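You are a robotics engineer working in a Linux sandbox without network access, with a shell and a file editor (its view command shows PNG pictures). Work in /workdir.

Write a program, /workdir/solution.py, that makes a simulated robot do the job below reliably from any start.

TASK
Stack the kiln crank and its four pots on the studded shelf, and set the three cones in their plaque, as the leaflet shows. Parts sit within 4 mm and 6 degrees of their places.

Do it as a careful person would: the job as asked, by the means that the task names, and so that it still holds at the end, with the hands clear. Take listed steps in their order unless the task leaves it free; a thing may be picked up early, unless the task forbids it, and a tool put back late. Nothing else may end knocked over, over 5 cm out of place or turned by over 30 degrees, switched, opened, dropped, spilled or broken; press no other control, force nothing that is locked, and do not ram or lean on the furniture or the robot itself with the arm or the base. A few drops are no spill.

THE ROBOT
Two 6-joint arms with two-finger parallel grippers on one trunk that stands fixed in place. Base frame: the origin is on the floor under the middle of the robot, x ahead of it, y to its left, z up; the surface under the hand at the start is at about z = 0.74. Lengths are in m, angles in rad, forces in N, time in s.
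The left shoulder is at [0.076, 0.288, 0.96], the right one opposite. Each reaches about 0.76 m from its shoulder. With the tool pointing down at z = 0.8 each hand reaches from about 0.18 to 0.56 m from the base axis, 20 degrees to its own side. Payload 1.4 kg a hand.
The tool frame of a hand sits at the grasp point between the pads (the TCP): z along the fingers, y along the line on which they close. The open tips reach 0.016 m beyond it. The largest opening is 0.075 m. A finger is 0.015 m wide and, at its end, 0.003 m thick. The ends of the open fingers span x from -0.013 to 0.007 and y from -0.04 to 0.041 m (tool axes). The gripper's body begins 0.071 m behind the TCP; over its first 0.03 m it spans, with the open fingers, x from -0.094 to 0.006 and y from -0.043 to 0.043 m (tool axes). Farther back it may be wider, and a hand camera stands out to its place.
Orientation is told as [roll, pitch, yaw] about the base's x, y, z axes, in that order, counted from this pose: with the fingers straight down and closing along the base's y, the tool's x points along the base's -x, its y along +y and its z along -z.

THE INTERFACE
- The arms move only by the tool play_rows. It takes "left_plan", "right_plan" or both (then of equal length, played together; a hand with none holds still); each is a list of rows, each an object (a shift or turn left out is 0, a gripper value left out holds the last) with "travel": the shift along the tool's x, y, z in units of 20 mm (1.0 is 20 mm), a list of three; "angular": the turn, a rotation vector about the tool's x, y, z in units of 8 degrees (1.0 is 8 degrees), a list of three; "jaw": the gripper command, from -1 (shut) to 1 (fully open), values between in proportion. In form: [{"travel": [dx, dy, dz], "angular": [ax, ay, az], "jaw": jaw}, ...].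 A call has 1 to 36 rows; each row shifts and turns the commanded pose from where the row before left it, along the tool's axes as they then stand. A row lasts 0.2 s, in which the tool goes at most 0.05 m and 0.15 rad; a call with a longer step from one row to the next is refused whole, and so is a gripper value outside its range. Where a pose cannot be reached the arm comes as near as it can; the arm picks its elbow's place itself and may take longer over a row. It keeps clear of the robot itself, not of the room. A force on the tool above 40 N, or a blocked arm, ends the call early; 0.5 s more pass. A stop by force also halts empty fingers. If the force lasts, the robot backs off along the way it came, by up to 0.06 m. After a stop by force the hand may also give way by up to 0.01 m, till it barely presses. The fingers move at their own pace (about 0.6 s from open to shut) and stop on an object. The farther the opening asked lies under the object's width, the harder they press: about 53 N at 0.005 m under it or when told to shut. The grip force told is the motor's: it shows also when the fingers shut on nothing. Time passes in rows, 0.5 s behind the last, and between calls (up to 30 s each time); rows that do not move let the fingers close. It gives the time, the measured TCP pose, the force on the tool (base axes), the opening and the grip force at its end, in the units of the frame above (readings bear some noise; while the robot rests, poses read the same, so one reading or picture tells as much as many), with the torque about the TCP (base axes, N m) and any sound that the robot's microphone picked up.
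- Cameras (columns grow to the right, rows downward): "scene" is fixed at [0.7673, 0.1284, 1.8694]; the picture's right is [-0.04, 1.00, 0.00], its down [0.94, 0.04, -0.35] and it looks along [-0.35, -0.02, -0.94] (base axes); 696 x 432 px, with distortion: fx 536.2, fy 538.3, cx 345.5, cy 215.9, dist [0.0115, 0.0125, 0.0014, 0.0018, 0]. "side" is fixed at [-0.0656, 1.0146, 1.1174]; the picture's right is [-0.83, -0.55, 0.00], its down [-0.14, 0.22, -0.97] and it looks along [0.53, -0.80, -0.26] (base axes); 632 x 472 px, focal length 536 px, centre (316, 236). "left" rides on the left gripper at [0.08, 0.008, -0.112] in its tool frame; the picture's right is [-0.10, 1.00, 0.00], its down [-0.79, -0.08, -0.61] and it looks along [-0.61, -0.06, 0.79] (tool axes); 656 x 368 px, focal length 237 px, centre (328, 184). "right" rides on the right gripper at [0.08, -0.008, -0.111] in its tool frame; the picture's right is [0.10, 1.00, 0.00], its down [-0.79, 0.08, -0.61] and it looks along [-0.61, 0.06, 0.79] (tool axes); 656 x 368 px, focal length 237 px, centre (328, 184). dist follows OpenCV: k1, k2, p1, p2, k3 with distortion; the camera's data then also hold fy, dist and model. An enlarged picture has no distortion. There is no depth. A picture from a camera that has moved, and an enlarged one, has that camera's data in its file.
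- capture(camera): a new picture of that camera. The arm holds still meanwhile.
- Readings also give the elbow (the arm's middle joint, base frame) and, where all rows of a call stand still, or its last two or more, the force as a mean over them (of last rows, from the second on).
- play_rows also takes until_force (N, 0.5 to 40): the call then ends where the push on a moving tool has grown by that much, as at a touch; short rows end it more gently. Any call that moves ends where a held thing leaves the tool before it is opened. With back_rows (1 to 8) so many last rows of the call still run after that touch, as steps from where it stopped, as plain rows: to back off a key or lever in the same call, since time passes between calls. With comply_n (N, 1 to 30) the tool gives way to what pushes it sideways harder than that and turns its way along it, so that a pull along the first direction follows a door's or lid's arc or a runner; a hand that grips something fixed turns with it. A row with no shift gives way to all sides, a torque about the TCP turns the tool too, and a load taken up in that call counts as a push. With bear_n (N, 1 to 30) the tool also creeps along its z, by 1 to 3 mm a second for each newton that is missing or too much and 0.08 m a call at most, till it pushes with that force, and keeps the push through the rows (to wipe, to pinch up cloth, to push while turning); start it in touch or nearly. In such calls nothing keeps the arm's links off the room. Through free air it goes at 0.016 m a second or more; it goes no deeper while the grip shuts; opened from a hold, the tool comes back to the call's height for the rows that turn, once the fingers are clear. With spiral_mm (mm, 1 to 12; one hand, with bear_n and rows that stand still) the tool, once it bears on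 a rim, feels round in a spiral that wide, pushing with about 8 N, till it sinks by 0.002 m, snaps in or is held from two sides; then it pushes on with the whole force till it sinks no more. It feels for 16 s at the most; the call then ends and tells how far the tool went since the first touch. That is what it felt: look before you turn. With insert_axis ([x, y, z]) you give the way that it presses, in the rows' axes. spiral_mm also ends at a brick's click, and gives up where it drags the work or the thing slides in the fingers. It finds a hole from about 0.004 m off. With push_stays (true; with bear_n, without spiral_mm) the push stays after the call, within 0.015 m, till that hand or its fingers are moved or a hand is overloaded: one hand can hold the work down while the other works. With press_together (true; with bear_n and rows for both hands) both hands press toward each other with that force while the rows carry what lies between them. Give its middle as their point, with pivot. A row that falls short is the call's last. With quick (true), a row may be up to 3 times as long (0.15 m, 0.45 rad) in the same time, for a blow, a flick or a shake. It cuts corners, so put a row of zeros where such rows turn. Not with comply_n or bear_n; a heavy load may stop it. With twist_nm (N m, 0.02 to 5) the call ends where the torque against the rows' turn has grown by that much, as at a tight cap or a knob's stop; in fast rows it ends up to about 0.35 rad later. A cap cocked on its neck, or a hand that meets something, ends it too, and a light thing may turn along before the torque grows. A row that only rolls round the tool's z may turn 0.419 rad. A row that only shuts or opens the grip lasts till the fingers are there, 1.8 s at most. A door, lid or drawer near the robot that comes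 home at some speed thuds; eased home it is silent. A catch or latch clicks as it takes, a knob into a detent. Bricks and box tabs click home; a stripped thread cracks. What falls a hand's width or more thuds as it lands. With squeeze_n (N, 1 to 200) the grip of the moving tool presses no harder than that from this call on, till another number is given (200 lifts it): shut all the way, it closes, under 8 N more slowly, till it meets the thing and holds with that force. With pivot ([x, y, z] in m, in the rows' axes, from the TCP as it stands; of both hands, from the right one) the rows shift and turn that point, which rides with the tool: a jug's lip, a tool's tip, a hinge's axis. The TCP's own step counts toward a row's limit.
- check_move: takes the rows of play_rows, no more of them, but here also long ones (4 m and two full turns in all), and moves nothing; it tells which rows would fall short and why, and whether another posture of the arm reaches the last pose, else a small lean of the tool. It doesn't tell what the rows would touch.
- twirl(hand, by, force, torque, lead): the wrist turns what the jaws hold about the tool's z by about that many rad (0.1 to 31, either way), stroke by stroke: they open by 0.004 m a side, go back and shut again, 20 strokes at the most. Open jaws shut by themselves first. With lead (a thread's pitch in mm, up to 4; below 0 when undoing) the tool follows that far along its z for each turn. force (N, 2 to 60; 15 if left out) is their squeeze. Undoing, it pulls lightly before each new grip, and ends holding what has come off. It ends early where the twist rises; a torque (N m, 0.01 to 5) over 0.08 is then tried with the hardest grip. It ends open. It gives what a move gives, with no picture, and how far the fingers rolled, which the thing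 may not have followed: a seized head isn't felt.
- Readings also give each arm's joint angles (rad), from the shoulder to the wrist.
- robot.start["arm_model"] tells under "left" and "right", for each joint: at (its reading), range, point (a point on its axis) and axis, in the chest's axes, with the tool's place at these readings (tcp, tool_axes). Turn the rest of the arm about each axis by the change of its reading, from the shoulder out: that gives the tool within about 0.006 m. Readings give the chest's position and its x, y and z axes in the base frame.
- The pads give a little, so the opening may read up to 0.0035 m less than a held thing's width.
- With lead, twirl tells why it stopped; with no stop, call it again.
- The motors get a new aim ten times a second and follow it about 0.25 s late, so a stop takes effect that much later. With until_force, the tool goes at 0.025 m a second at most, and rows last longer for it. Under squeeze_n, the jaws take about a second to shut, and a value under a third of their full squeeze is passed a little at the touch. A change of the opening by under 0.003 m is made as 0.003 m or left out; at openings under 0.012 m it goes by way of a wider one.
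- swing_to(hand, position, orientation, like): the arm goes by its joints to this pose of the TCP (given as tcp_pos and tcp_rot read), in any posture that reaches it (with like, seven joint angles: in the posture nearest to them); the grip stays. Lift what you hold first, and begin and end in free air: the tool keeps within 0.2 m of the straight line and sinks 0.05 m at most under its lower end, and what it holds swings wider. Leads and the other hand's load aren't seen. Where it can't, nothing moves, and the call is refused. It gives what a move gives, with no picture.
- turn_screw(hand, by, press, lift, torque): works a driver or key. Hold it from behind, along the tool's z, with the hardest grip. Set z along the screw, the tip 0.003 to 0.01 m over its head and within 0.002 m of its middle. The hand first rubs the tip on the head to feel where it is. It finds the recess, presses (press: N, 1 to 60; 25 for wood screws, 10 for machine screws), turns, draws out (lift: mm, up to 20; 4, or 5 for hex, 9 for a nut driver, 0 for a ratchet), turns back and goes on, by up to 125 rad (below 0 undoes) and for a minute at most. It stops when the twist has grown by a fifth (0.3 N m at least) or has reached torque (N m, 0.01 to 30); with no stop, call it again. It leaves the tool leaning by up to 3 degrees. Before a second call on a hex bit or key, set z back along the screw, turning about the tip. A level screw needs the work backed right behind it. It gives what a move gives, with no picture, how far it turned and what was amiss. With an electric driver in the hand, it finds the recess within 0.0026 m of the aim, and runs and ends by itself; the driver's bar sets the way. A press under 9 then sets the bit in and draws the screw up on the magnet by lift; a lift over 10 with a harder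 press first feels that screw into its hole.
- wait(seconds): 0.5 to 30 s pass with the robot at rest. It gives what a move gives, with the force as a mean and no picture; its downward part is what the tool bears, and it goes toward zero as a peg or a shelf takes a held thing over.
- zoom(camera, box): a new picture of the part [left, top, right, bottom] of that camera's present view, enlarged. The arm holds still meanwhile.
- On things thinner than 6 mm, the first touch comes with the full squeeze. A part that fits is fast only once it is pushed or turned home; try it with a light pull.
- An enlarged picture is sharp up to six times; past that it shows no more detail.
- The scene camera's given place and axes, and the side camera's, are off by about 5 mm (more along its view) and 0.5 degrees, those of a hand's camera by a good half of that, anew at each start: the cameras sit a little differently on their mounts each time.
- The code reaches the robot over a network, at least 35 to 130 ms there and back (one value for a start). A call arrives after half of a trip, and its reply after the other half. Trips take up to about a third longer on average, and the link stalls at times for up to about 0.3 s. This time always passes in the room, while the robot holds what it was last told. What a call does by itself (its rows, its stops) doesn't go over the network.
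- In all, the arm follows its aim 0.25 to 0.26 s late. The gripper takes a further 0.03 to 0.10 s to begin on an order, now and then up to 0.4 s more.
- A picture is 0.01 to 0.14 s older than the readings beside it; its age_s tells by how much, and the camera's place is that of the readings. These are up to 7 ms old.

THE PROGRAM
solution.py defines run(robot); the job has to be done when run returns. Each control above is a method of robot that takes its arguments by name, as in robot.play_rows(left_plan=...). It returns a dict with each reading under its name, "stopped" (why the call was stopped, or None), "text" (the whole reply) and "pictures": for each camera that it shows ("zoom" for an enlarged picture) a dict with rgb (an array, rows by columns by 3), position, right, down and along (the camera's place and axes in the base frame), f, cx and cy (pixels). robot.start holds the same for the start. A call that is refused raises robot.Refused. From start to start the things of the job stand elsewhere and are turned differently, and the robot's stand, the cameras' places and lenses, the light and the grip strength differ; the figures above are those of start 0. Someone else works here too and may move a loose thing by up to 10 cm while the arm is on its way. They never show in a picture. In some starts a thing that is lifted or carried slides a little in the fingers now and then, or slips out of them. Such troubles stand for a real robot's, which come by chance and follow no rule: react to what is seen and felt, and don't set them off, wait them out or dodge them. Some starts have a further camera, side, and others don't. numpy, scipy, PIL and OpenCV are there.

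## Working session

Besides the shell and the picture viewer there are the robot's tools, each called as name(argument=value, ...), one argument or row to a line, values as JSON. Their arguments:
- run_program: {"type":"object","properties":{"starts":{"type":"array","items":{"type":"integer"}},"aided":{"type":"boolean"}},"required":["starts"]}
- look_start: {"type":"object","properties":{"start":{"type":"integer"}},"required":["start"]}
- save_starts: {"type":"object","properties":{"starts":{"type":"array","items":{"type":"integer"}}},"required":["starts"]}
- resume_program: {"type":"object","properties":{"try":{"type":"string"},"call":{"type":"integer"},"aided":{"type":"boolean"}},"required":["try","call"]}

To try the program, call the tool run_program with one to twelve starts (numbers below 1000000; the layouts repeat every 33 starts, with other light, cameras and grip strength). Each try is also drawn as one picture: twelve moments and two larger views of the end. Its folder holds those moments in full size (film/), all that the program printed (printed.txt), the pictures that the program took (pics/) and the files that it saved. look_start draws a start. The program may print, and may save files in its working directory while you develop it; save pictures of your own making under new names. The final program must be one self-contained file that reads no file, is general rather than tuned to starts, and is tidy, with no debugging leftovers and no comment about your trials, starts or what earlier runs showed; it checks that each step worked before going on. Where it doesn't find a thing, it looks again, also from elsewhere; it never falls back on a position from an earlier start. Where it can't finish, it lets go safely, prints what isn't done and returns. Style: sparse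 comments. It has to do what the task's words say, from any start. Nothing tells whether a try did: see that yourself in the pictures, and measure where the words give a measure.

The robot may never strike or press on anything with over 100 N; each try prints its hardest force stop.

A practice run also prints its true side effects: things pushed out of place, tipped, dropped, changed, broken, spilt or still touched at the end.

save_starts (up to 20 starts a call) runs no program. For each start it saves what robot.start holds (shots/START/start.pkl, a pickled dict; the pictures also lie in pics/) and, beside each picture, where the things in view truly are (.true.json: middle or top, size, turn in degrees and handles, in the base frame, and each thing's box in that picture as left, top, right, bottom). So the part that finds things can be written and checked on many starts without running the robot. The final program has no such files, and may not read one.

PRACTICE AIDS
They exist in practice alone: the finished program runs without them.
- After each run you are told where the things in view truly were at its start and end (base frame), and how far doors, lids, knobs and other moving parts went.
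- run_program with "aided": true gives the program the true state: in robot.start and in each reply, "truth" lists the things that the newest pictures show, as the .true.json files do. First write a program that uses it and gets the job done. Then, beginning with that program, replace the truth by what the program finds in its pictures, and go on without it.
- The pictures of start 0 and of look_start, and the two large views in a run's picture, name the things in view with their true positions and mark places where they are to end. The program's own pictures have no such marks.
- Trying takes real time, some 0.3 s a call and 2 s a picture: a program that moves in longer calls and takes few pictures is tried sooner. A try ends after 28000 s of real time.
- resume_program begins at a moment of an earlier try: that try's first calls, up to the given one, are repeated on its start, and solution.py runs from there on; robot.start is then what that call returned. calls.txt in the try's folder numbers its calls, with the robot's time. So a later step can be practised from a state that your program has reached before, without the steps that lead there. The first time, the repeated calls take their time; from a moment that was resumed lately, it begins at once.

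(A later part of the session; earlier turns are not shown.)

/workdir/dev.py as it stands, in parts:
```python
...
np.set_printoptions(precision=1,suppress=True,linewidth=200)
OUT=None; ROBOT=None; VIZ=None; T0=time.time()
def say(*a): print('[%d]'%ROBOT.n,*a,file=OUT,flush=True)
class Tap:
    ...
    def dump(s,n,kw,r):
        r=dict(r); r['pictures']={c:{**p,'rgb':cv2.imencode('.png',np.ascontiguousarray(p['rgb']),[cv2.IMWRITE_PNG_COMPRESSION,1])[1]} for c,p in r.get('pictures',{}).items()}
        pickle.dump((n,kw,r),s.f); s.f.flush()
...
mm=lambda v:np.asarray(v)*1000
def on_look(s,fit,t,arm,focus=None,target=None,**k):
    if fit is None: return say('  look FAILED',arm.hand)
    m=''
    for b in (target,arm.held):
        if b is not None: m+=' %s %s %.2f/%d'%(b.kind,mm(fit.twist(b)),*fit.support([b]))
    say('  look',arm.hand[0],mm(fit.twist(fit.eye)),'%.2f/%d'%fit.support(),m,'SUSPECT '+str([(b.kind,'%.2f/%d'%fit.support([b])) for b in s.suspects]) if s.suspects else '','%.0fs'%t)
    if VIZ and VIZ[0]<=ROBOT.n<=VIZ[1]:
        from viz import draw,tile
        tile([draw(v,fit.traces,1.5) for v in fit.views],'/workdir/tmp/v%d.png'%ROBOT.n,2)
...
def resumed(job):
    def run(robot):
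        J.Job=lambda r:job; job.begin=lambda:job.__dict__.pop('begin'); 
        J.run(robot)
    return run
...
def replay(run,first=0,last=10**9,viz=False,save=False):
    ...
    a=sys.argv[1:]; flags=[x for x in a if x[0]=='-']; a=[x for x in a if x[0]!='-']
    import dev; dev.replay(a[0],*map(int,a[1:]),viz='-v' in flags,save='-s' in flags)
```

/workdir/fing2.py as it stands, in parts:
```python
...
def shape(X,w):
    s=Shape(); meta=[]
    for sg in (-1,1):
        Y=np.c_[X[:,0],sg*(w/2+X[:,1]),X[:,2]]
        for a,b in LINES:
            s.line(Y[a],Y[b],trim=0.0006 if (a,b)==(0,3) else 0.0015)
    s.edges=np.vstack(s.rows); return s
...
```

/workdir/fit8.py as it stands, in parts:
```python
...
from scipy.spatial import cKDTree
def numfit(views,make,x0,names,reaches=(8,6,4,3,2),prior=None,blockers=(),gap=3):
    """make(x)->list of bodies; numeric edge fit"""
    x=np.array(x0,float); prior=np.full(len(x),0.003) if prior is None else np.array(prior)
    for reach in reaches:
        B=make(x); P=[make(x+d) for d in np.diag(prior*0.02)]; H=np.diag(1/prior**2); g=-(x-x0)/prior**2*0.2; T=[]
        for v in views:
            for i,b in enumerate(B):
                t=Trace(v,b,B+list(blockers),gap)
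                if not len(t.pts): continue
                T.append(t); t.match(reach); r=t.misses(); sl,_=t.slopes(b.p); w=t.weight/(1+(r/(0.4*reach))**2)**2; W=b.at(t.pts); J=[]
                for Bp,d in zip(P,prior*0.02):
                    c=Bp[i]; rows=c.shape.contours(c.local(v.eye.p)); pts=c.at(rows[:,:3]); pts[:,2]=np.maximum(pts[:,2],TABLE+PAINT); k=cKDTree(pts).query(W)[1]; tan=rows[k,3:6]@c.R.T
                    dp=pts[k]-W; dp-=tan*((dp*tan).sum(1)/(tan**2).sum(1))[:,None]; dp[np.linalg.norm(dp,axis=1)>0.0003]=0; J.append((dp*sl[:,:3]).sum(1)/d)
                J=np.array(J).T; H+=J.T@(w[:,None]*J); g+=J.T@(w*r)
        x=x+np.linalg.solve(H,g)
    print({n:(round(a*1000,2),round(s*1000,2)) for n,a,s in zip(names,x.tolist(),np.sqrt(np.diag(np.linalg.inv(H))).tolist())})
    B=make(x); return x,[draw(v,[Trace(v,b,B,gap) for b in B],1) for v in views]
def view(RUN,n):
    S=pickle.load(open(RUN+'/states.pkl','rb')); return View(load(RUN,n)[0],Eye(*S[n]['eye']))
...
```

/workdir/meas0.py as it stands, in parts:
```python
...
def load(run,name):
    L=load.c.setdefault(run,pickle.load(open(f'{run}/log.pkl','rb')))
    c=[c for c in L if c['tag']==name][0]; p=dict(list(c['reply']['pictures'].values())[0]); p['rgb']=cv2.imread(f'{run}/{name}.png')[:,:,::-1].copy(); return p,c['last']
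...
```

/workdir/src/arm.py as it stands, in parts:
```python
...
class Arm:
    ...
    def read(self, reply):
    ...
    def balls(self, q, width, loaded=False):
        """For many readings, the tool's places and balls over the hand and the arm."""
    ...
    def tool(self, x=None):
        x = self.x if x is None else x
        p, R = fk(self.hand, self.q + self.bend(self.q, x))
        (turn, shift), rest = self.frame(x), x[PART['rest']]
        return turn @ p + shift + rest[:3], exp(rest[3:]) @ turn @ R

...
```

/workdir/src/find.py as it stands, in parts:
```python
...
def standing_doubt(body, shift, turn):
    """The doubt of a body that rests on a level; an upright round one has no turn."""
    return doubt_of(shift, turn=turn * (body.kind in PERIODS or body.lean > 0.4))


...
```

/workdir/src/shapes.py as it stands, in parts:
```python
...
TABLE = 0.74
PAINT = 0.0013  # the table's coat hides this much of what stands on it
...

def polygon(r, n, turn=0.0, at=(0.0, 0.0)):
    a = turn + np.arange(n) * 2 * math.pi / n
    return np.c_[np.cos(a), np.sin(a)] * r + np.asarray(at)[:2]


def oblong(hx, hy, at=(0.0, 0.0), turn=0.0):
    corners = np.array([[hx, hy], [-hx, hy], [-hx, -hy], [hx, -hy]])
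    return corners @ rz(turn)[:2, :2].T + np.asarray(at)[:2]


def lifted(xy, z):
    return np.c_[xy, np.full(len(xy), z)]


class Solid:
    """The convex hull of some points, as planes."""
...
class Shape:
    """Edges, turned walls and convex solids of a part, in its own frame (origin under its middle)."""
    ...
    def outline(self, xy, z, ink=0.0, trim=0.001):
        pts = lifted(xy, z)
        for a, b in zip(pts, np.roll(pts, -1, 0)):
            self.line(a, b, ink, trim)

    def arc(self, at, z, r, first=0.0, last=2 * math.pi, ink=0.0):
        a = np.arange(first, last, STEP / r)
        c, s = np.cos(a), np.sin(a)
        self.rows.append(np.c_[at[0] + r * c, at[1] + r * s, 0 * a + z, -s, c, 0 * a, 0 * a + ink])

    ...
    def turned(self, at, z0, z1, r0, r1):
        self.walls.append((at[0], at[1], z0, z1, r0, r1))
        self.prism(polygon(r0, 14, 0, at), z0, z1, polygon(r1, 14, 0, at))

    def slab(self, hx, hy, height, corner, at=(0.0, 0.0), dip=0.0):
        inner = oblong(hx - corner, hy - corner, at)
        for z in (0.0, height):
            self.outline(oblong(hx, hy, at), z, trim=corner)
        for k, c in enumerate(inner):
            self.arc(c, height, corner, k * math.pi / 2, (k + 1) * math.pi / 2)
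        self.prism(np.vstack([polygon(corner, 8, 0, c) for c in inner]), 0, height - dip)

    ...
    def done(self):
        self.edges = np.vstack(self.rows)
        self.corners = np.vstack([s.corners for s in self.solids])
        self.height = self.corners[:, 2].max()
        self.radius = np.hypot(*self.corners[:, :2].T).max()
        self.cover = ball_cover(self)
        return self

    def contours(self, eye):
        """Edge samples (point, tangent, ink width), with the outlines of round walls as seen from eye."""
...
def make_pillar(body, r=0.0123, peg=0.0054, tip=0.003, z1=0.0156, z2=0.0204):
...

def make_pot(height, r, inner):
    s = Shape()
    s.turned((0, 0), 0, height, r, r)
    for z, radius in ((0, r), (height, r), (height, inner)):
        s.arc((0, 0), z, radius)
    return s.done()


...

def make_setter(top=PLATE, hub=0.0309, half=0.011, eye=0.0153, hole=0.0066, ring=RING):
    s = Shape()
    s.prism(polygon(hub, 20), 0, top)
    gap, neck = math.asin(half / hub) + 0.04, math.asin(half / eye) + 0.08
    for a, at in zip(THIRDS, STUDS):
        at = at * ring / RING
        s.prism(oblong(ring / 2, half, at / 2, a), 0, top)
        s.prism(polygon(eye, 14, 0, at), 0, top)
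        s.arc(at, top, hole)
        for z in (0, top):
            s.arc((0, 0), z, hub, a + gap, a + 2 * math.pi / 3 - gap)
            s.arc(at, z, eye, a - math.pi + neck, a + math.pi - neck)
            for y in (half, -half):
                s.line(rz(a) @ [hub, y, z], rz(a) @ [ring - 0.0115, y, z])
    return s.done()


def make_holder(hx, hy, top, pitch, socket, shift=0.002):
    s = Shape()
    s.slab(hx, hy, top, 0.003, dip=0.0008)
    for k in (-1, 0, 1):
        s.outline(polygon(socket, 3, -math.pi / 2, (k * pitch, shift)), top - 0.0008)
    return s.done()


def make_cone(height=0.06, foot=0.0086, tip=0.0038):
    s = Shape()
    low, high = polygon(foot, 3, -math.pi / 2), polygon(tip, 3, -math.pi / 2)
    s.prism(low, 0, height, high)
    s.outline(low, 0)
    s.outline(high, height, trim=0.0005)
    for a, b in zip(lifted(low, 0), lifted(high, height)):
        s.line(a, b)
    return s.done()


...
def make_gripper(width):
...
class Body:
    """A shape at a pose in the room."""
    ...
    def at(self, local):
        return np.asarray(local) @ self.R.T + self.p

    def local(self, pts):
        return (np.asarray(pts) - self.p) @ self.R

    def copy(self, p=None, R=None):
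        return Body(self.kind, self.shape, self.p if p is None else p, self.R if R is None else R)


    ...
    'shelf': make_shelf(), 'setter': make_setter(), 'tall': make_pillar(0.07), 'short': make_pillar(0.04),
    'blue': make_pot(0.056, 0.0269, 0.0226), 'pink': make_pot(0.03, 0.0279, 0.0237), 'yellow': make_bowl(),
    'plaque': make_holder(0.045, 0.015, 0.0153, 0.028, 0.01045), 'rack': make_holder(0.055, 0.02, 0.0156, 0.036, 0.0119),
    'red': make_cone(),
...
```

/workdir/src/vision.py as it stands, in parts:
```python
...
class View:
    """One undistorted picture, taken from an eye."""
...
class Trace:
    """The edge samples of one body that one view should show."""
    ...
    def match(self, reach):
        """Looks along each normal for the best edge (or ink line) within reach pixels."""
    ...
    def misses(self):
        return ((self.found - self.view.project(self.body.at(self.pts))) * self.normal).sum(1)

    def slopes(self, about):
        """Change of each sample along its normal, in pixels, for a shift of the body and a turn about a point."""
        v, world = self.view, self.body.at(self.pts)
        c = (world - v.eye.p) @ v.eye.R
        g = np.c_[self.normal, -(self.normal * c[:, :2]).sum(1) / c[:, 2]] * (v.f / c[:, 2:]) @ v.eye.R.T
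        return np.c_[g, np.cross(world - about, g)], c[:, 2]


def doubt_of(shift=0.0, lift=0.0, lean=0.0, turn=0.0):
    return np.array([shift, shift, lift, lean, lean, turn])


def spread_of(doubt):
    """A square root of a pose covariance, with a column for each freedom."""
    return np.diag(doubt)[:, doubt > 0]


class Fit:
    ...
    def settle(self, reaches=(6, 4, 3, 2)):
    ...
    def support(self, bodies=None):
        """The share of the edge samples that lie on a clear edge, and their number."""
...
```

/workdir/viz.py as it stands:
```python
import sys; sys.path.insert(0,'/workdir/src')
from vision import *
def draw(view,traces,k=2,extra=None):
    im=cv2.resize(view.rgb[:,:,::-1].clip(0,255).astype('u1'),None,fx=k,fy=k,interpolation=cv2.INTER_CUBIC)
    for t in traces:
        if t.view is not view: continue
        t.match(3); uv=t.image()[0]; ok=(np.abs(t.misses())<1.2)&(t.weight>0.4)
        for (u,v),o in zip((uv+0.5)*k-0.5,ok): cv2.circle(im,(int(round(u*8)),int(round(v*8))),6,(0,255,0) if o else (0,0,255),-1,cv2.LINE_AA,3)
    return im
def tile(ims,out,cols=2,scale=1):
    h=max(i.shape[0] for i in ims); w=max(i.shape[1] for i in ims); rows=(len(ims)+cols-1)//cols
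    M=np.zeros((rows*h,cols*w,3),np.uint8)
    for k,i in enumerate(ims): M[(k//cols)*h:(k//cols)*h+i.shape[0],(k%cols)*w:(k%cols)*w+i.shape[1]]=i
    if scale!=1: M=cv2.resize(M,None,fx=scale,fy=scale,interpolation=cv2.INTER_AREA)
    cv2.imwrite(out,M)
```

```bash
cd /workdir && python - <<'E'
s=open('/workdir/dev.py').read()
s=s.replace("""        J.Job=lambda r:job; job.begin=lambda:job.__dict__.pop('begin'); 
""","""        def make(r): J.Job=Job; job.begin=lambda:job.__dict__.pop('begin'); return job
        J.Job=make
""")
open('/workdir/dev.py','w').write(s)
E
cat > crop.py <<'E'
# crop.py out cols x0 x1 n...: right halves (enlarged view) of the overlays tmp/vN.png
import cv2,numpy as np,sys
from viz import tile
out,cols,x0,x1=sys.argv[1],*map(int,sys.argv[2:5]); ims=[]
for n in sys.argv[5:]:
    i=cv2.imread('/workdir/tmp/v%s.png'%n); i=i[:,i.shape[1]//2:][:,x0:x1].copy(); cv2.putText(i,n,(4,18),0,0.6,(0,255,255),2); ims.append(i)
tile(ims,out,cols)
E
python dev.py 012_start0 571 598 -v > tmp/a.txt 2>&1; rm -f tmp/a.png; python crop.py tmp/a.png 3 200 800 576 580 585 588 594 597
```

```text
(no output)
```

View /workdir/tmp/a.png

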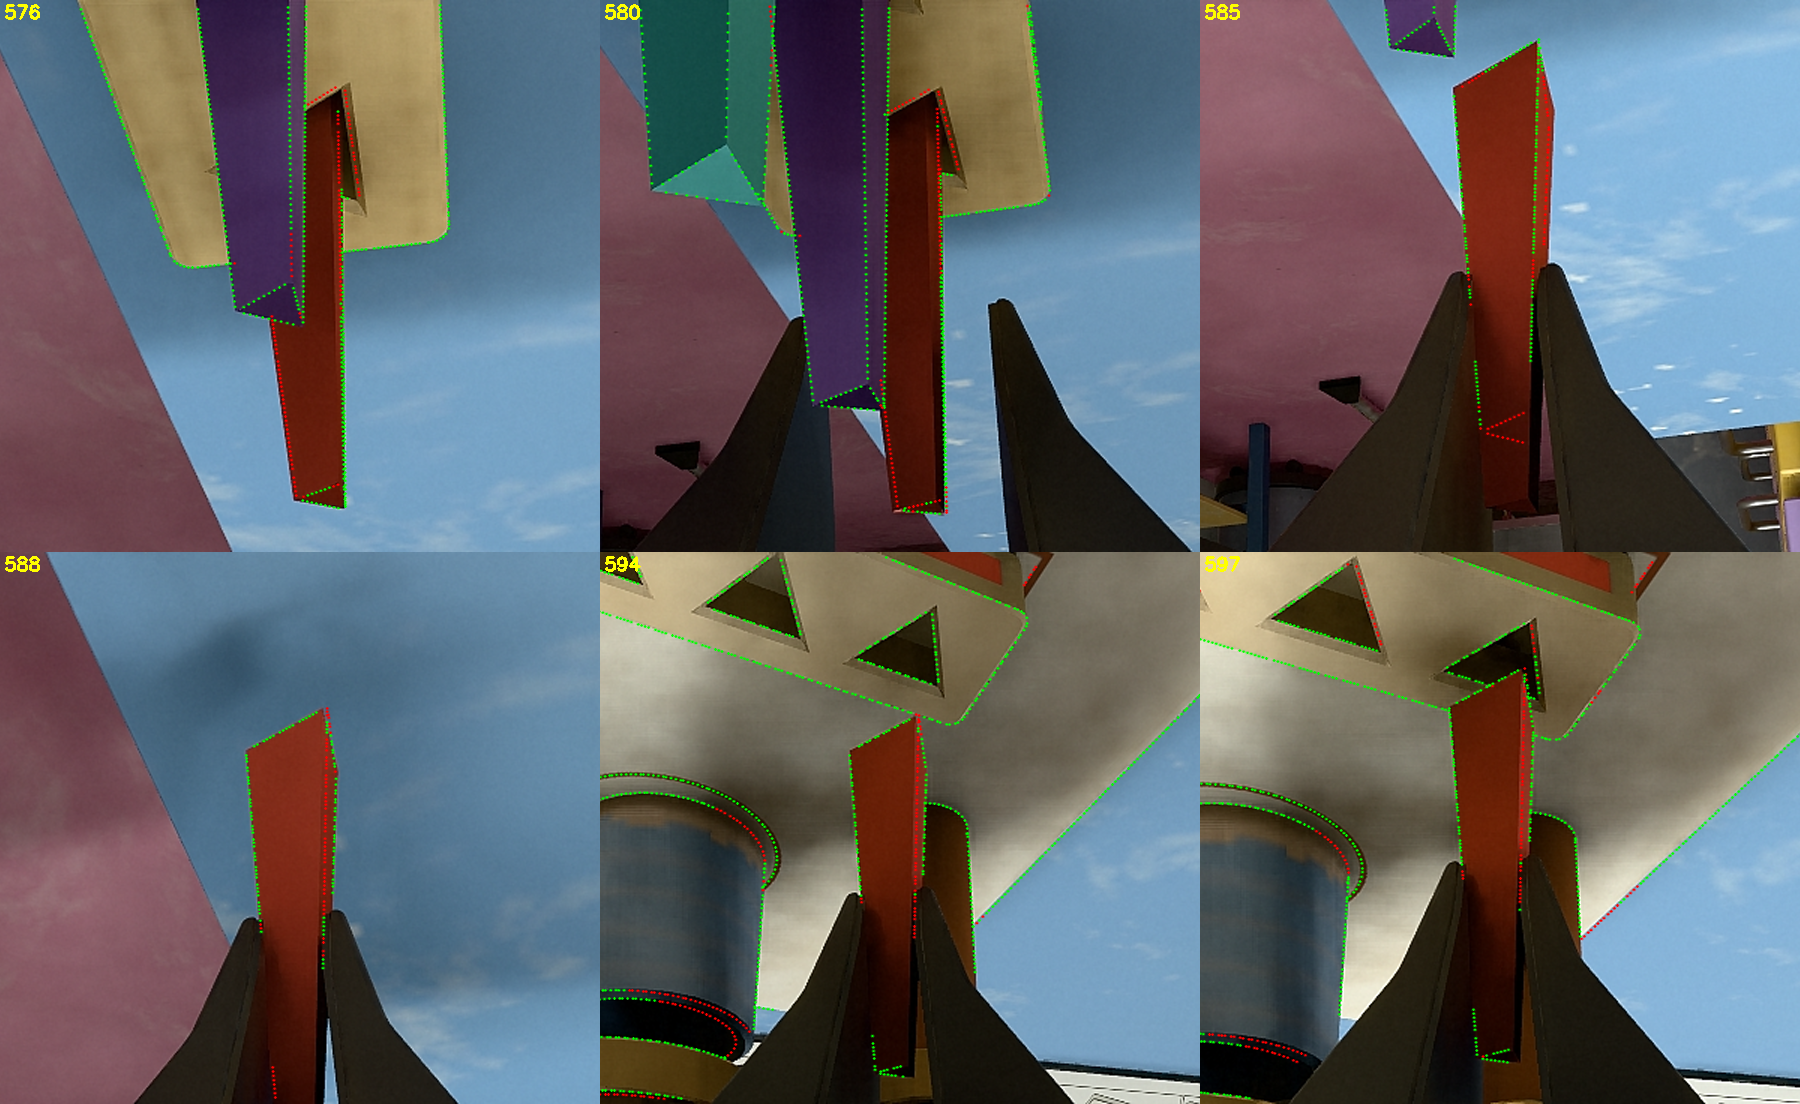

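```bash
cd /workdir && python - <<'E'
s=open('/workdir/dev.py').read()
s=s.replace("    if VIZ and VIZ[0]<=ROBOT.n<=VIZ[1]:","    if KEEP is not None: KEEP[ROBOT.n]=([(v,Eye(v.eye.p,v.eye.R)) for v in fit.views],[b.copy() for b in fit.blockers],arm.tool(),arm.held and fit.bodies.index(arm.held),arm.width)\n    if VIZ and VIZ[0]<=ROBOT.n<=VIZ[1]:")
s=s.replace("OUT=None; ROBOT=None;","KEEP=None; OUT=None; ROBOT=None;")
open('/workdir/dev.py','w').write(s)
s=open('/workdir/fit8.py').read()
open('/workdir/numfit.py','w').write("import dev\nfrom dev import *\nfrom viz import *\nfrom scipy.spatial import cKDTree\n"+s[s.index('def numfit'):s.index('def view(')]+'''def looks(run,a,b):
    import io,contextlib
    dev.KEEP={}
    with contextlib.redirect_stdout(io.StringIO()): dev.replay(run,a,b)
    K=dev.KEEP; dev.KEEP=None
    for n in K:
        for v,e in K[n][0]: v.eye=e
    return {n:([v for v,e in k[0]],)+k[1:] for n,k in K.items()}
''')
E
cat > cone1.py <<'E'
from numfit import *
K=looks('012_start0',627,640); V,B,tool,_,w=K[640]; c=[b for b in B if b.kind=='red'][0]; rest=[b for b in B if b is not c]
x,im=numfit(V[1:],lambda x:[Body('c',make_cone(*x[:3]),c.p+[x[3],x[4],0],rz(c.yaw+x[5]))],[0.06,0.0086,0.0038,0,0,0],'h foot tip x y yaw'.split(),(12,10,8,6,4,3,2,2),prior=[0.005,0.002,0.002,0.002,0.002,0.1],blockers=rest)
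print(mm(c.p),mm(V[1].eye.p))
tile(im,'tmp/a.png',1,2)
E
python cone1.py
```

```text
{'h': (60.71, 0.08), 'foot': (8.93, 0.04), 'tip': (3.95, 0.03), 'x': (0.24, 0.02), 'y': (-0.02, 0.11), 'yaw': (-71.48, 3.13)}
[319.2 -98.4 740. ] [335.7  25.  869. ]
```

View /workdir/tmp/a.png

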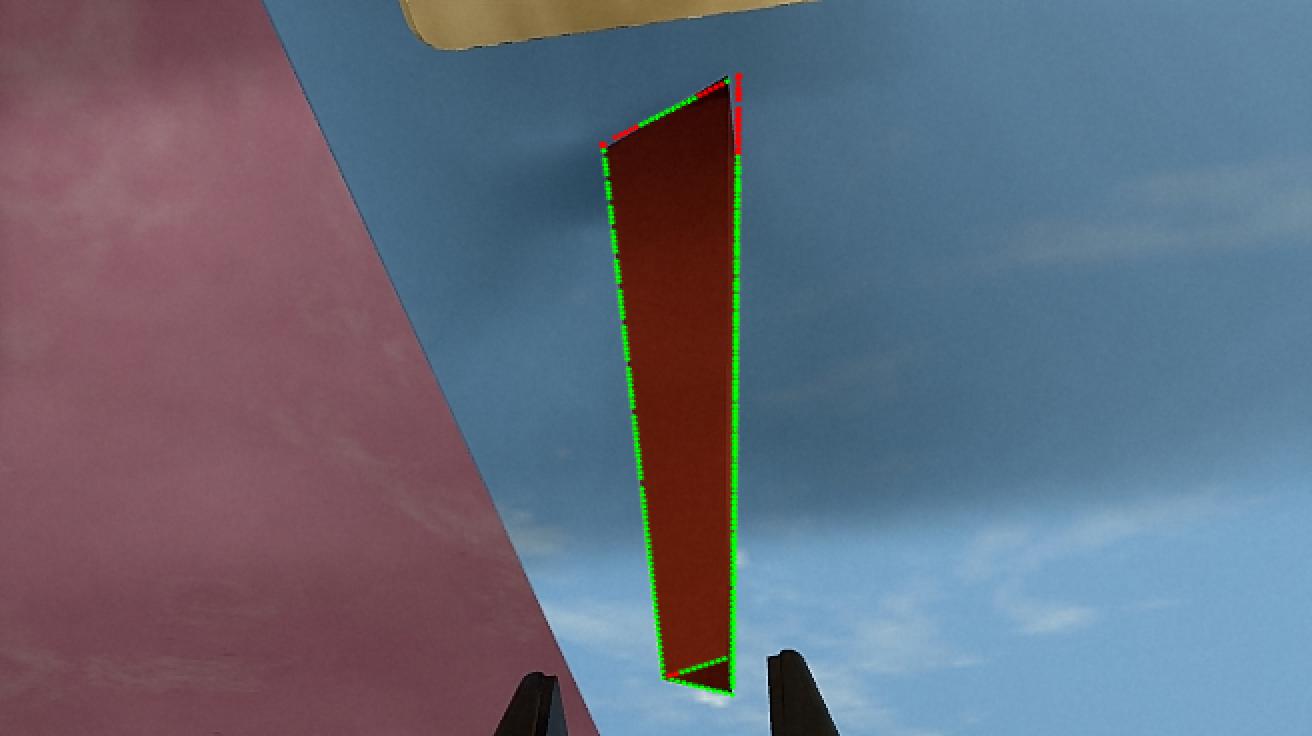

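```bash
cd /workdir && cat > keep.py <<'E'
from numfit import *
run=sys.argv[1]; K={}
for a,b in zip(sys.argv[2::2],sys.argv[3::2]): K.update(looks(run,int(a),int(b)))
out={}
for n,(V,B,tool,held,w) in K.items():
    out[n]=([(v.rgb.astype('u1'),v.f,v.centre+0.5,v.eye.p,v.eye.R) for v in V],[(b.kind,b.p,b.R) for b in B if b.kind!='gripper'],tool,held,w)
pickle.dump(out,open('tmp/keep_%s.pkl'%run,'wb')); print(sorted(out))
E
cat >> numfit.py <<'E'
def kept(run):
    K=pickle.load(open('/workdir/tmp/keep_%s.pkl'%run,'rb'))
    def get(n):
        V,B,tool,held,w=K[n]; e=Eye(*V[0][3:])
        return [View({'rgb':r,'f':f,'cx':c[0],'cy':c[1]},e) for r,f,c,_,_ in V],[Body(k,SHAPES[k],p,R) for k,p,R in B],Body('gripper',make_gripper(w),*tool),held
    return get
E
python keep.py 012_start0 27 55 175 208 313 376 487 640; cat > tmp/x.py <<'E'
from numfit import *
get=kept('012_start0'); ims=[]
for n in map(int,sys.argv[1:]):
    V,B,g,h=get(n); im=draw(V[-1],[Trace(V[-1],b,B+[g],7) for b in B],1.5)[:,170:820].copy(); cv2.putText(im,str(n),(4,18),0,0.6,(0,255,255),2); ims.append(im)
tile(ims,'tmp/a.png',3)
E
```

```text
[30, 34, 40, 43, 46, 55, 179, 183, 190, 193, 196, 208, 317, 321, 327, 330, 333, 339, 349, 353, 357, 362, 365, 368, 376, 491, 495, 503, 506, 509, 516, 520, 524, 529, 532, 535, 542, 546, 550, 555, 558, 561, 571, 576, 580, 585, 588, 594, 597, 605, 612, 619, 622, 625, 630, 633, 640]
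```

```bash
cd /workdir && PYTHONPATH=. python tmp/x.py 30 55 317 349 491 516 520 571 585
```

```text
Traceback (most recent call last):
  File "/workdir/tmp/x.py", line 1, in <module>
    from numfit import *
  File "/workdir/numfit.py", line 1, in <module>
    import dev
  File "/workdir/dev.py", line 3, in <module>
    import job as J, sight as S, arm as A, find as F_, vision as V
  File "/workdir/src/job.py", line 1, in <module>
    from sight import *
  File "/workdir/src/sight.py", line 1, in <module>
    from plan import *
  File "/workdir/src/plan.py", line 1, in <module>
    from room import *
  File "/workdir/src/room.py", line 1, in <module>
    from find import *
  File "/workdir/src/find.py", line 1, in <module>
    from vision import *
  File "/workdir/src/vision.py", line 1, in <module>
    from shapes import *
  File "/workdir/src/shapes.py", line 1, in <module>
    from kin import *
  File "/workdir/src/kin.py", line 3, in <module>
    import cv2
ModuleNotFoundError: No module named 'cv2'
```

View /workdir/tmp/a.png

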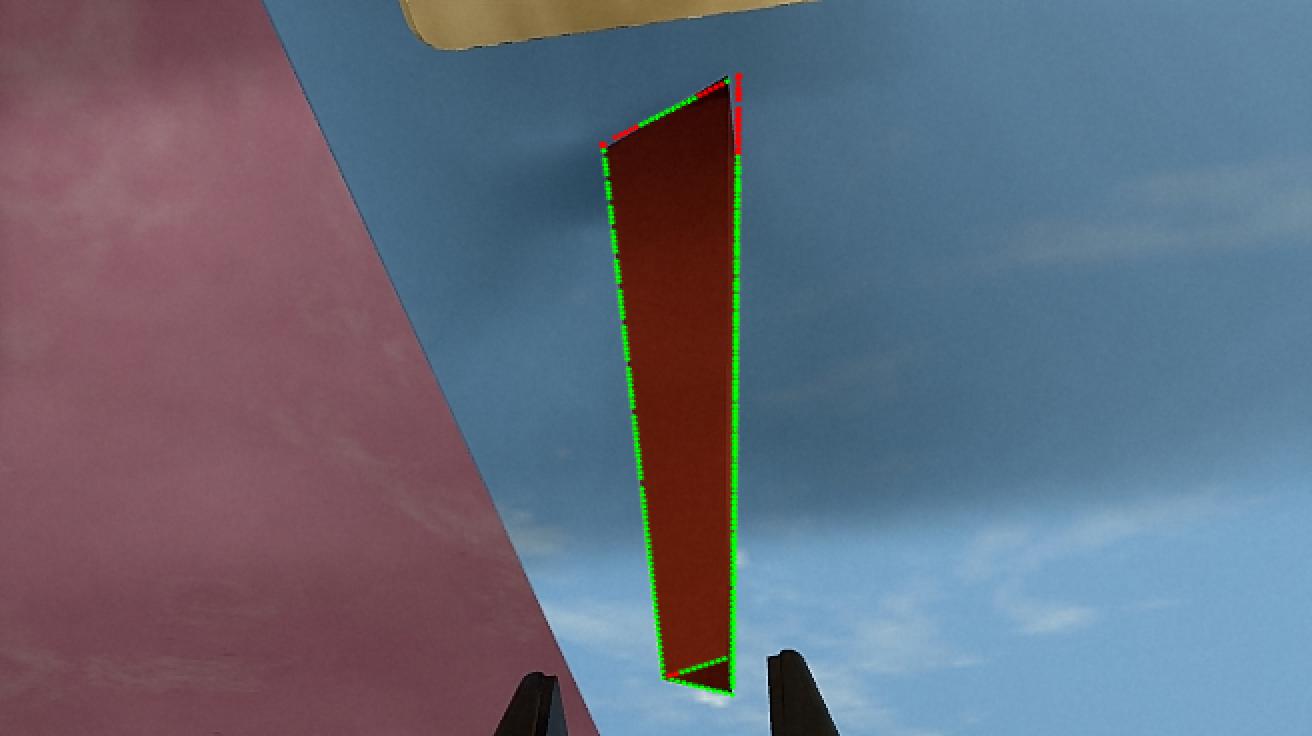

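```bash
cd /workdir && mv tmp/x.py over.py && sed -i "s/get=kept('012_start0')/get=kept(sys.argv[1])/; s/sys.argv\[1:\])/sys.argv[2:])/" over.py && python over.py 012_start0 30 55 317 349 491 516 520 571 585 && echo ok
```

```text
ok
```

View /workdir/tmp/a.png

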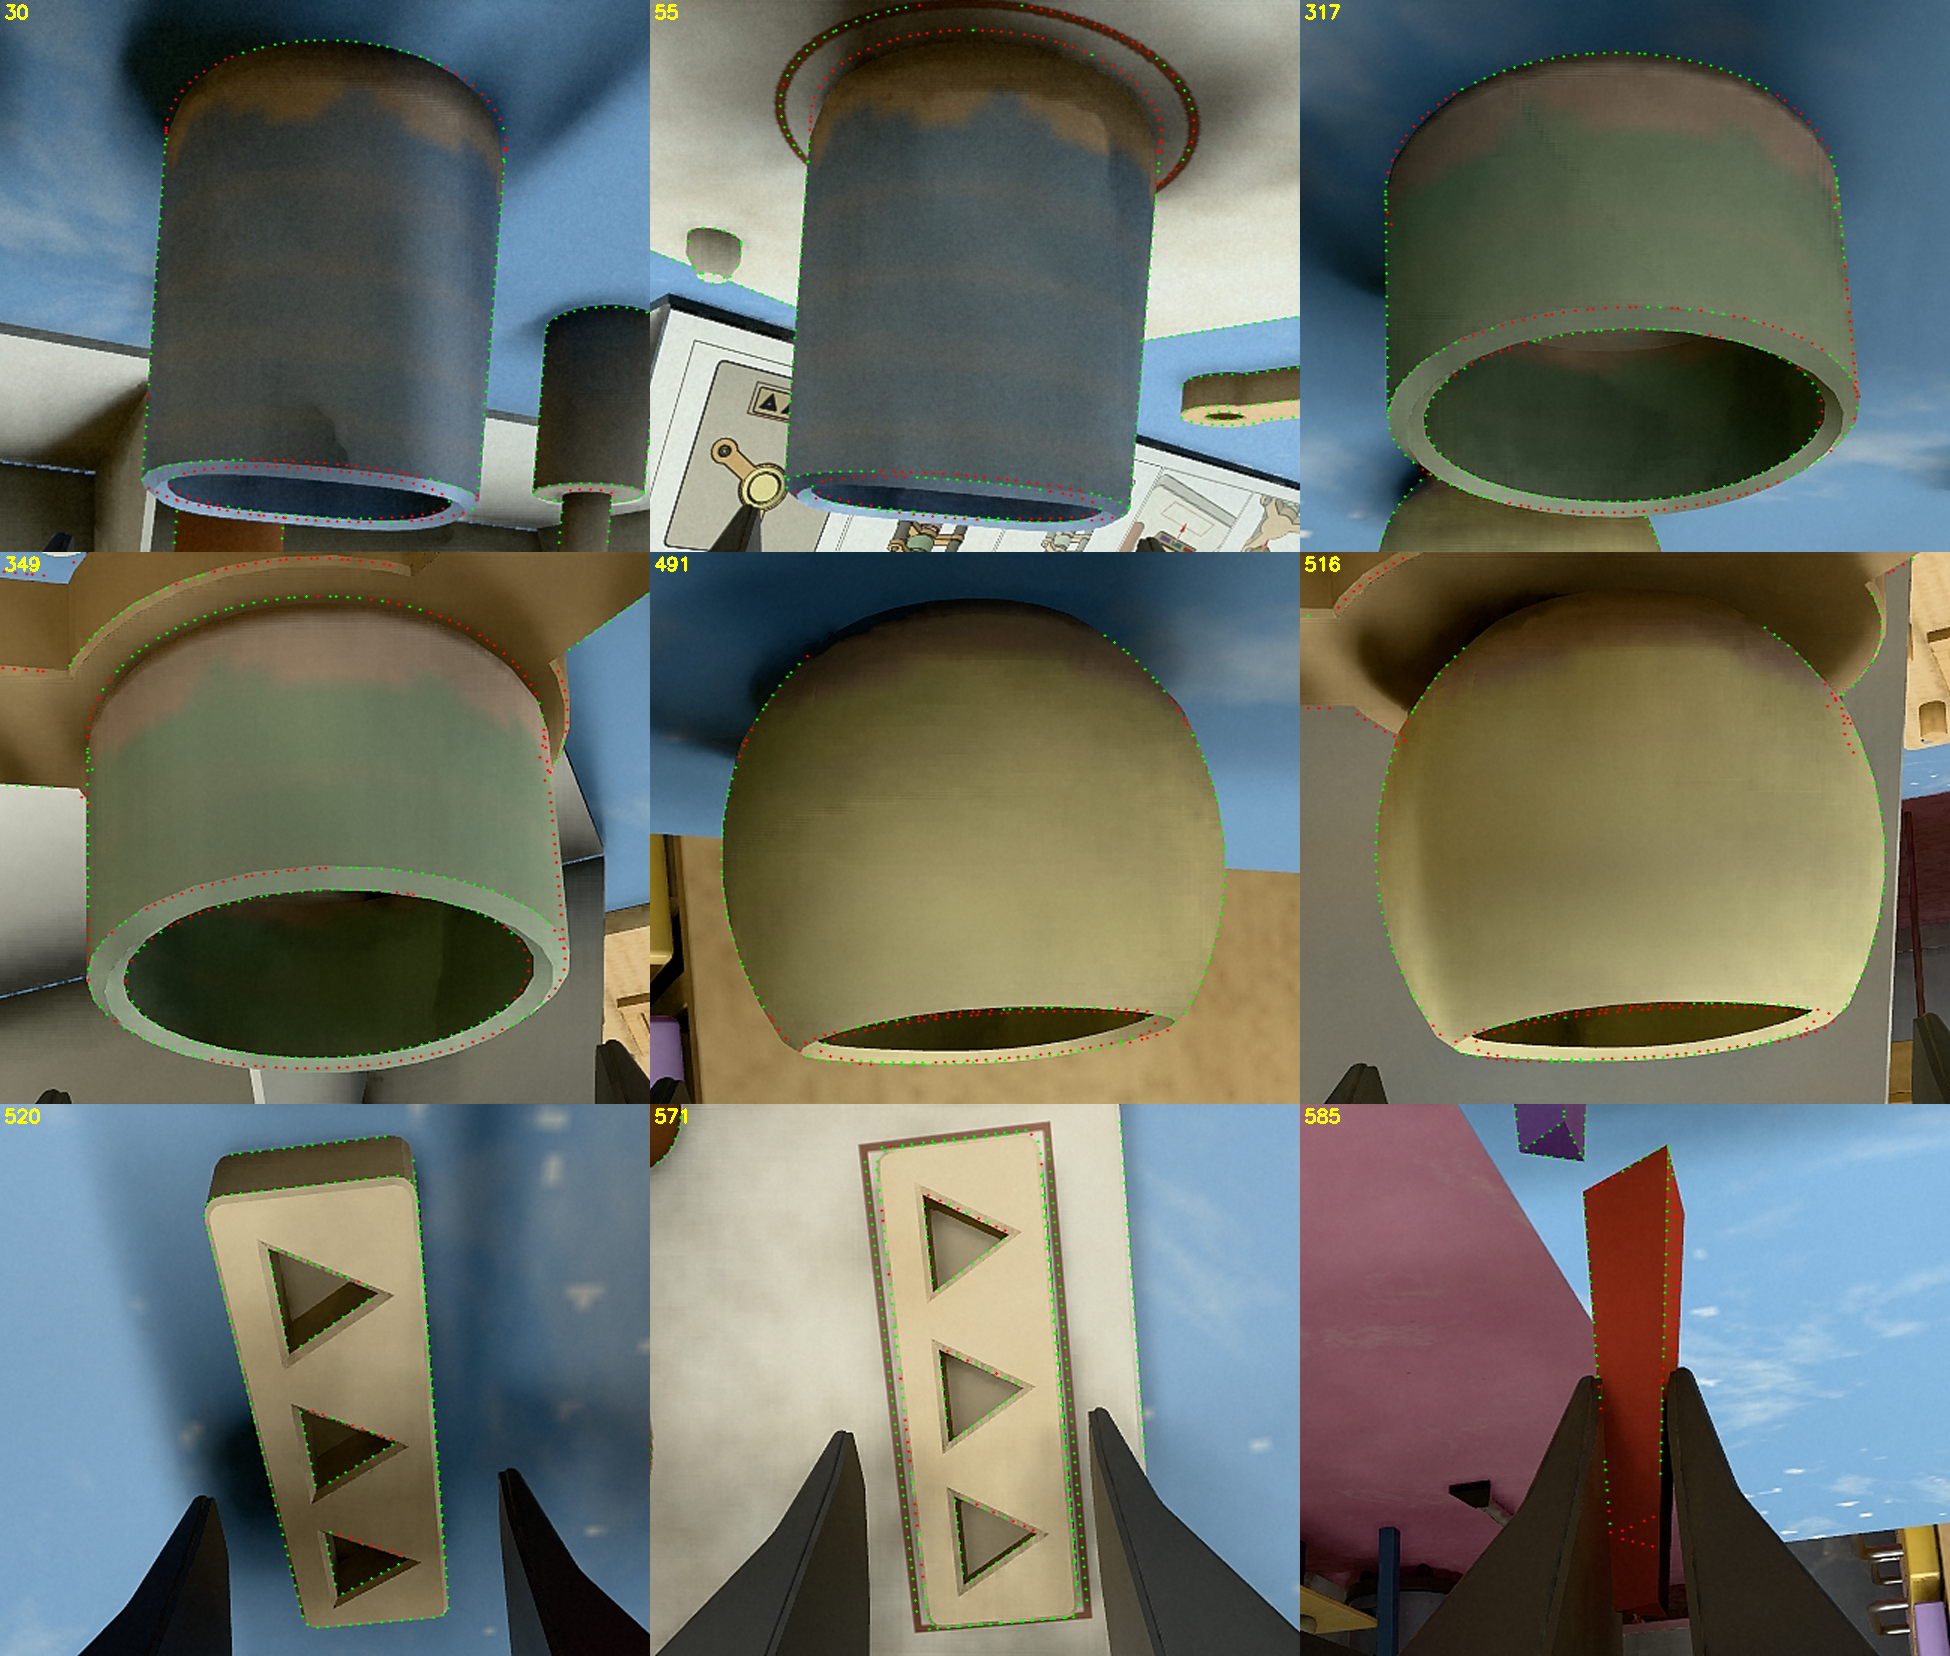

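```bash
cd /workdir && python - <<'E'
def sub(path,a,b):
    s=open(path).read(); assert s.count(a)==1,(path,a,s.count(a)); open(path,'w').write(s.replace(a,b))
s=open('src/shapes.py').read()
a=s.index('def make_pot('); b=s.index('def make_setter(')
s=s[:a]+'''def make_pot(height, r, inner, foot, heel, lip):
    s = Shape()
    s.turned((0, 0), 0, heel, foot, r)
    s.turned((0, 0), heel, height - lip, r, r)
    for z, radius in ((0, foot), (height - lip, r), (height - lip, inner), (height, (r + inner) / 2)):
        s.arc((0, 0), z, radius)
    return s.done()


def make_bowl(height=0.0418, r=0.028, middle=0.0233, squash=1.03, rim=0.0212, inner=0.018, lip=0.001, foot=0.017):
    s = Shape()
    s.balls.append((middle, r, squash, 0.002, height - 0.001))
    for z, radius in ((0, foot), (height - lip, inner), (height, rim)):
        s.arc((0, 0), z, radius)
    levels = np.linspace(0, height - lip, 6)
    radii = r * np.sqrt(np.clip(1 - ((levels - middle) / (r * squash)) ** 2, 0.1, 1))
    s.solids.append(Solid(np.vstack([lifted(polygon(a, 12), z) for z, a in zip(levels, radii)])))
    return s.done()


'''+s[b:]
a=s.index('def make_holder('); b=s.index('def make_cone(')
s=s[:a]+'''def make_holder(hx, hy, top, pitch, socket, mouth, bevel, floor=0, shift=0.002):
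    s = Shape()
    s.slab(hx, hy, top - bevel, 0.003)
    s.outline(oblong(hx - bevel, hy - bevel), top, trim=0.002)
    for k in (-1, 0, 1):
        for r, z in ((socket, top - bevel), (mouth, top)):
            s.outline(polygon(r, 3, -math.pi / 2, (k * pitch, shift)), z)
    return s.done()


'''+s[b:]
s=s.replace("at=(0.0, 0.0), dip=0.0):","at=(0.0, 0.0)):").replace("0, height - dip)","0, height)")
s=s.replace("make_pot(0.056, 0.0269, 0.0226)","make_pot(0.056, 0.0269, 0.0226, 0.0245, 0.003, 0.0008)").replace("make_pot(0.03, 0.0279, 0.0237)","make_pot(0.03, 0.0279, 0.0237, 0.0255, 0.003, 0.0008)")
s=s.replace("make_holder(0.045, 0.015, 0.0153, 0.028, 0.01045)","make_holder(0.045, 0.015, 0.016, 0.028, 0.0105, 0.0127, 0.001)").replace("make_holder(0.055, 0.02, 0.0156, 0.036, 0.0119)","make_holder(0.055, 0.02, 0.016, 0.036, 0.0115, 0.0137, 0.001)")
open('src/shapes.py','w').write(s)
E
cat > ba2.py <<'E'
from numfit import *
import shapes as SH
D={'blue':(make_pot,dict(height=.056,r=.0269,inner=.0226,foot=.0245,heel=.003,lip=.0008)),
 'pink':(make_pot,dict(height=.03,r=.0279,inner=.0237,foot=.0255,heel=.003,lip=.0008)),
 'yellow':(make_bowl,dict(height=0.042, r=0.028, middle=0.0233, squash=1.03, rim=0.0205, inner=0.018, lip=0.001, foot=0.017)),
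 'plaque':(make_holder,dict(hx=.045,hy=.015,top=.016,pitch=.028,socket=.0105,mouth=.0127,bevel=.001,shift=.002)),
 'rack':(make_holder,dict(hx=.055,hy=.02,top=.016,pitch=.036,socket=.0115,mouth=.0137,bevel=.001,shift=.002)),
 'red':(make_cone,dict(height=.06,foot=.009,tip=.004)),
 'setter':(make_setter,dict(hub=0.0309, half=0.011, eye=0.0153, hole=0.0066)),
 'tall':(lambda **k:make_pillar(0.07,**k),dict(r=0.0123, peg=0.0054, tip=0.003, z1=0.0156, z2=0.0204)),
 'short':(lambda **k:make_pillar(0.04,**k),dict(r=0.0123, peg=0.0054, tip=0.003, z1=0.0156, z2=0.0204)),
 'shelf':(make_shelf,dict(hx=0.1, hy=0.113, shift=-0.0222, top=0.016, circle=0.0314, place=-0.1025, px=0.0494, py=0.0183,r=0.0053, tip=0.003, z1=0.0037, z2=0.0082))}
AL={'green':'pink','teal':'red','purple':'red'}
if os.path.exists('tmp/dim2.pkl'):
    for k,v in pickle.load(open('tmp/dim2.pkl','rb')).items(): D[k][1].update(v)
names=[(k,n) for k in D for n in D[k][1]]+[('red','z')]; x=np.array([D[k][1].get(n,0) for k,n in names]); x0=x.copy(); prior=np.array([0.05 if n=='squash' else 0.001 for k,n in names])
L=[]
for run in sys.argv[1].split(','):
    get=kept(run); K=pickle.load(open('tmp/keep_%s.pkl'%run,'rb'))
    L+=[(run,n,get) for n in sorted(K) if K[n][3] is None]
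print(len(L),'looks')
def shape(k,x): return D[k][0](**{n:v for (kk,n),v in zip(names,x) if kk==k and n!='z'})
for it in range(int(sys.argv[2])):
    base={k:shape(k,x) for k in D}; pert=[shape(k,x+np.eye(len(x))[i]*prior*0.05) for i,(k,n) in enumerate(names)]
    H=np.diag(1/prior**2); g=np.zeros(len(x)); sup={}
    for run,n,get in L:
        V,B,gr,h=get(n)
        for b in B:
            b.shape=base[AL.get(b.kind,b.kind)]
            if b.kind in CONES and 0.744<b.p[2]<0.75: b.p[2]=0.745+x[-1]
        B=[b for b in B if np.linalg.norm(b.p-V[0].eye.p)<0.4]
        F=Fit(V,B,{b:spread_of(standing_doubt(b,0.001,0.1 if b.kind in CONES else 0.01)) for b in B},spread_of(doubt_of(0.0008,0.0008,0.002,0.002)),[gr],gap=4).settle((4,4,3,2))
        m=len(F.x); A=np.zeros((m+len(x),)*2); A[:m,:m]=np.eye(m); r0=np.r_[-F.x,np.zeros(len(x))]
        for t in F.traces:
            if F.support([t.body])[0]<0.45: continue
            t.match(3); r=t.misses(); sl,depth=t.slopes(F.eye.p); J=np.zeros((len(r),m+len(x))); part,sp=F.slots[F.eye]; J[:,part]=-sl@sp; part,sp=F.slots[t.body]; J[:,part]=t.slopes(t.body.p)[0]@sp
            b=t.body; W=b.at(t.pts); kind=AL.get(b.kind,b.kind)
            for i,(k,nm) in enumerate(names):
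                if k!=kind: continue
                if nm=='z': J[:,m+i]=sl[:,2]*(0.744<b.p[2]<0.75); continue
                rows=pert[i].contours(b.local(t.view.eye.p)); pts=b.at(rows[:,:3]); pts[:,2]=np.maximum(pts[:,2],TABLE+PAINT); kk=cKDTree(pts).query(W)[1]; tan=rows[kk,3:6]@b.R.T
                dp=pts[kk]-W; dp-=tan*((dp*tan).sum(1)/(tan**2).sum(1))[:,None]; dp[np.linalg.norm(dp,axis=1)>0.0002]=0; J[:,m+i]=(dp*sl[:,:3]).sum(1)/(prior[i]*0.05)
            w=t.weight/(1+(r/1.5)**2)**2/(1+(0.0002*t.view.f/depth)**2); A+=J.T@(w[:,None]*J); r0+=J.T@(w*r)
        for b in B:
            s,c=F.support([b]); e=sup.setdefault(b.kind,[0,0]); e[0]+=s*c; e[1]+=c
        G=A[m:,:m]@np.linalg.inv(A[:m,:m]); H+=A[m:,m:]-G@A[:m,m:]; g+=r0[m:]-G@r0[:m]
    x=x+1.3*np.linalg.solve(H,g); print({k:round(a/max(b,1),2) for k,(a,b) in sup.items()},flush=True)
sd=np.sqrt(np.diag(np.linalg.inv(H)))
for k in D: print(k,' '.join('%s %.2f(%.2f)'%(n,v*1000,s*1000) for (kk,n),v,s in zip(names,x,sd) if kk==k))
pickle.dump({k:{n:v for (kk,n),v in zip(names,x) if kk==k} for k in D},open('tmp/dim2.pkl','wb'))
E
rm -f tmp/dim2.pkl; python keep.py 012_start0 1 640 >/dev/null; time python ba2.py 012_start0 3 2>&1 | sed 's/np.float64//g'
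```

```text
8 looks
{'setter': np.float32(0.96), 'rack': np.float32(0.78), 'plaque': np.float32(0.77), 'pink': np.float32(0.71), 'green': np.float32(0.63), 'tall': np.float32(0.92), 'short': np.float32(0.91), 'red': np.float32(0.88), 'teal': np.float32(0.89), 'purple': np.float32(0.91), 'shelf': np.float32(0.88), 'blue': np.float32(0.69), 'yellow': np.float32(0.72)}
{'setter': np.float32(0.96), 'rack': np.float32(0.96), 'plaque': np.float32(0.96), 'pink': np.float32(0.72), 'green': np.float32(0.63), 'tall': np.float32(0.93), 'short': np.float32(0.92), 'red': np.float32(0.87), 'teal': np.float32(0.84), 'purple': np.float32(0.93), 'shelf': np.float32(0.97), 'blue': np.float32(0.68), 'yellow': np.float32(0.89)}
{'setter': np.float32(0.96), 'rack': np.float32(0.96), 'plaque': np.float32(0.97), 'pink': np.float32(0.73), 'green': np.float32(0.63), 'tall': np.float32(0.94), 'short': np.float32(0.92), 'red': np.float32(0.85), 'teal': np.float32(0.84), 'purple': np.float32(0.93), 'shelf': np.float32(0.96), 'blue': np.float32(0.69), 'yellow': np.float32(0.9)}
blue height 56.15(0.08) r 26.70(0.04) inner 22.56(0.11) foot 24.73(0.14) heel 4.60(0.31) lip 0.36(0.04)
pink height 30.36(0.16) r 28.10(0.08) inner 23.84(0.10) foot 25.49(1.00) heel 2.80(0.74) lip 1.04(0.13)
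yellow height 42.25(0.64) r 27.70(0.15) middle 23.11(0.69) squash 1071.50(29.60) rim 21.01(0.13) inner 19.26(0.12) lip 2.85(0.37) foot 17.00(1.00)
plaque hx 44.81(0.13) hy 14.99(0.08) top 15.71(0.20) pitch 27.97(0.12) socket 10.18(0.17) mouth 10.21(0.17) bevel -0.02(0.08) shift 2.18(0.10)
rack hx 55.09(0.17) hy 20.06(0.10) top 15.30(0.30) pitch 36.25(0.16) socket 12.01(0.25) mouth 12.02(0.25) bevel -0.04(0.09) shift 1.93(0.16)
red height 61.02(0.66) foot 8.79(0.22) tip 3.73(0.14) z -0.66(0.67)
setter hub 30.84(0.13) half 11.01(0.11) eye 15.25(0.10) hole 6.45(0.13)
tall r 12.25(0.04) peg 5.34(0.07) tip 2.87(0.12) z1 16.09(0.54) z2 20.23(0.19)
short r 12.30(0.03) peg 5.37(0.03) tip 2.85(0.10) z1 16.12(0.30) z2 20.10(0.09)
shelf hx 99.74(0.30) hy 113.38(0.38) shift -22.68(0.43) top 14.70(0.53) circle 31.44(0.40) place -102.57(0.44) px 49.71(0.33) py 18.49(0.20) r 5.28(0.46) tip 3.00(0.55) z1 3.65(0.98) z2 7.83(0.80)
real	0m6.510s
user	0m9.269s
sys	0m0.156s
```

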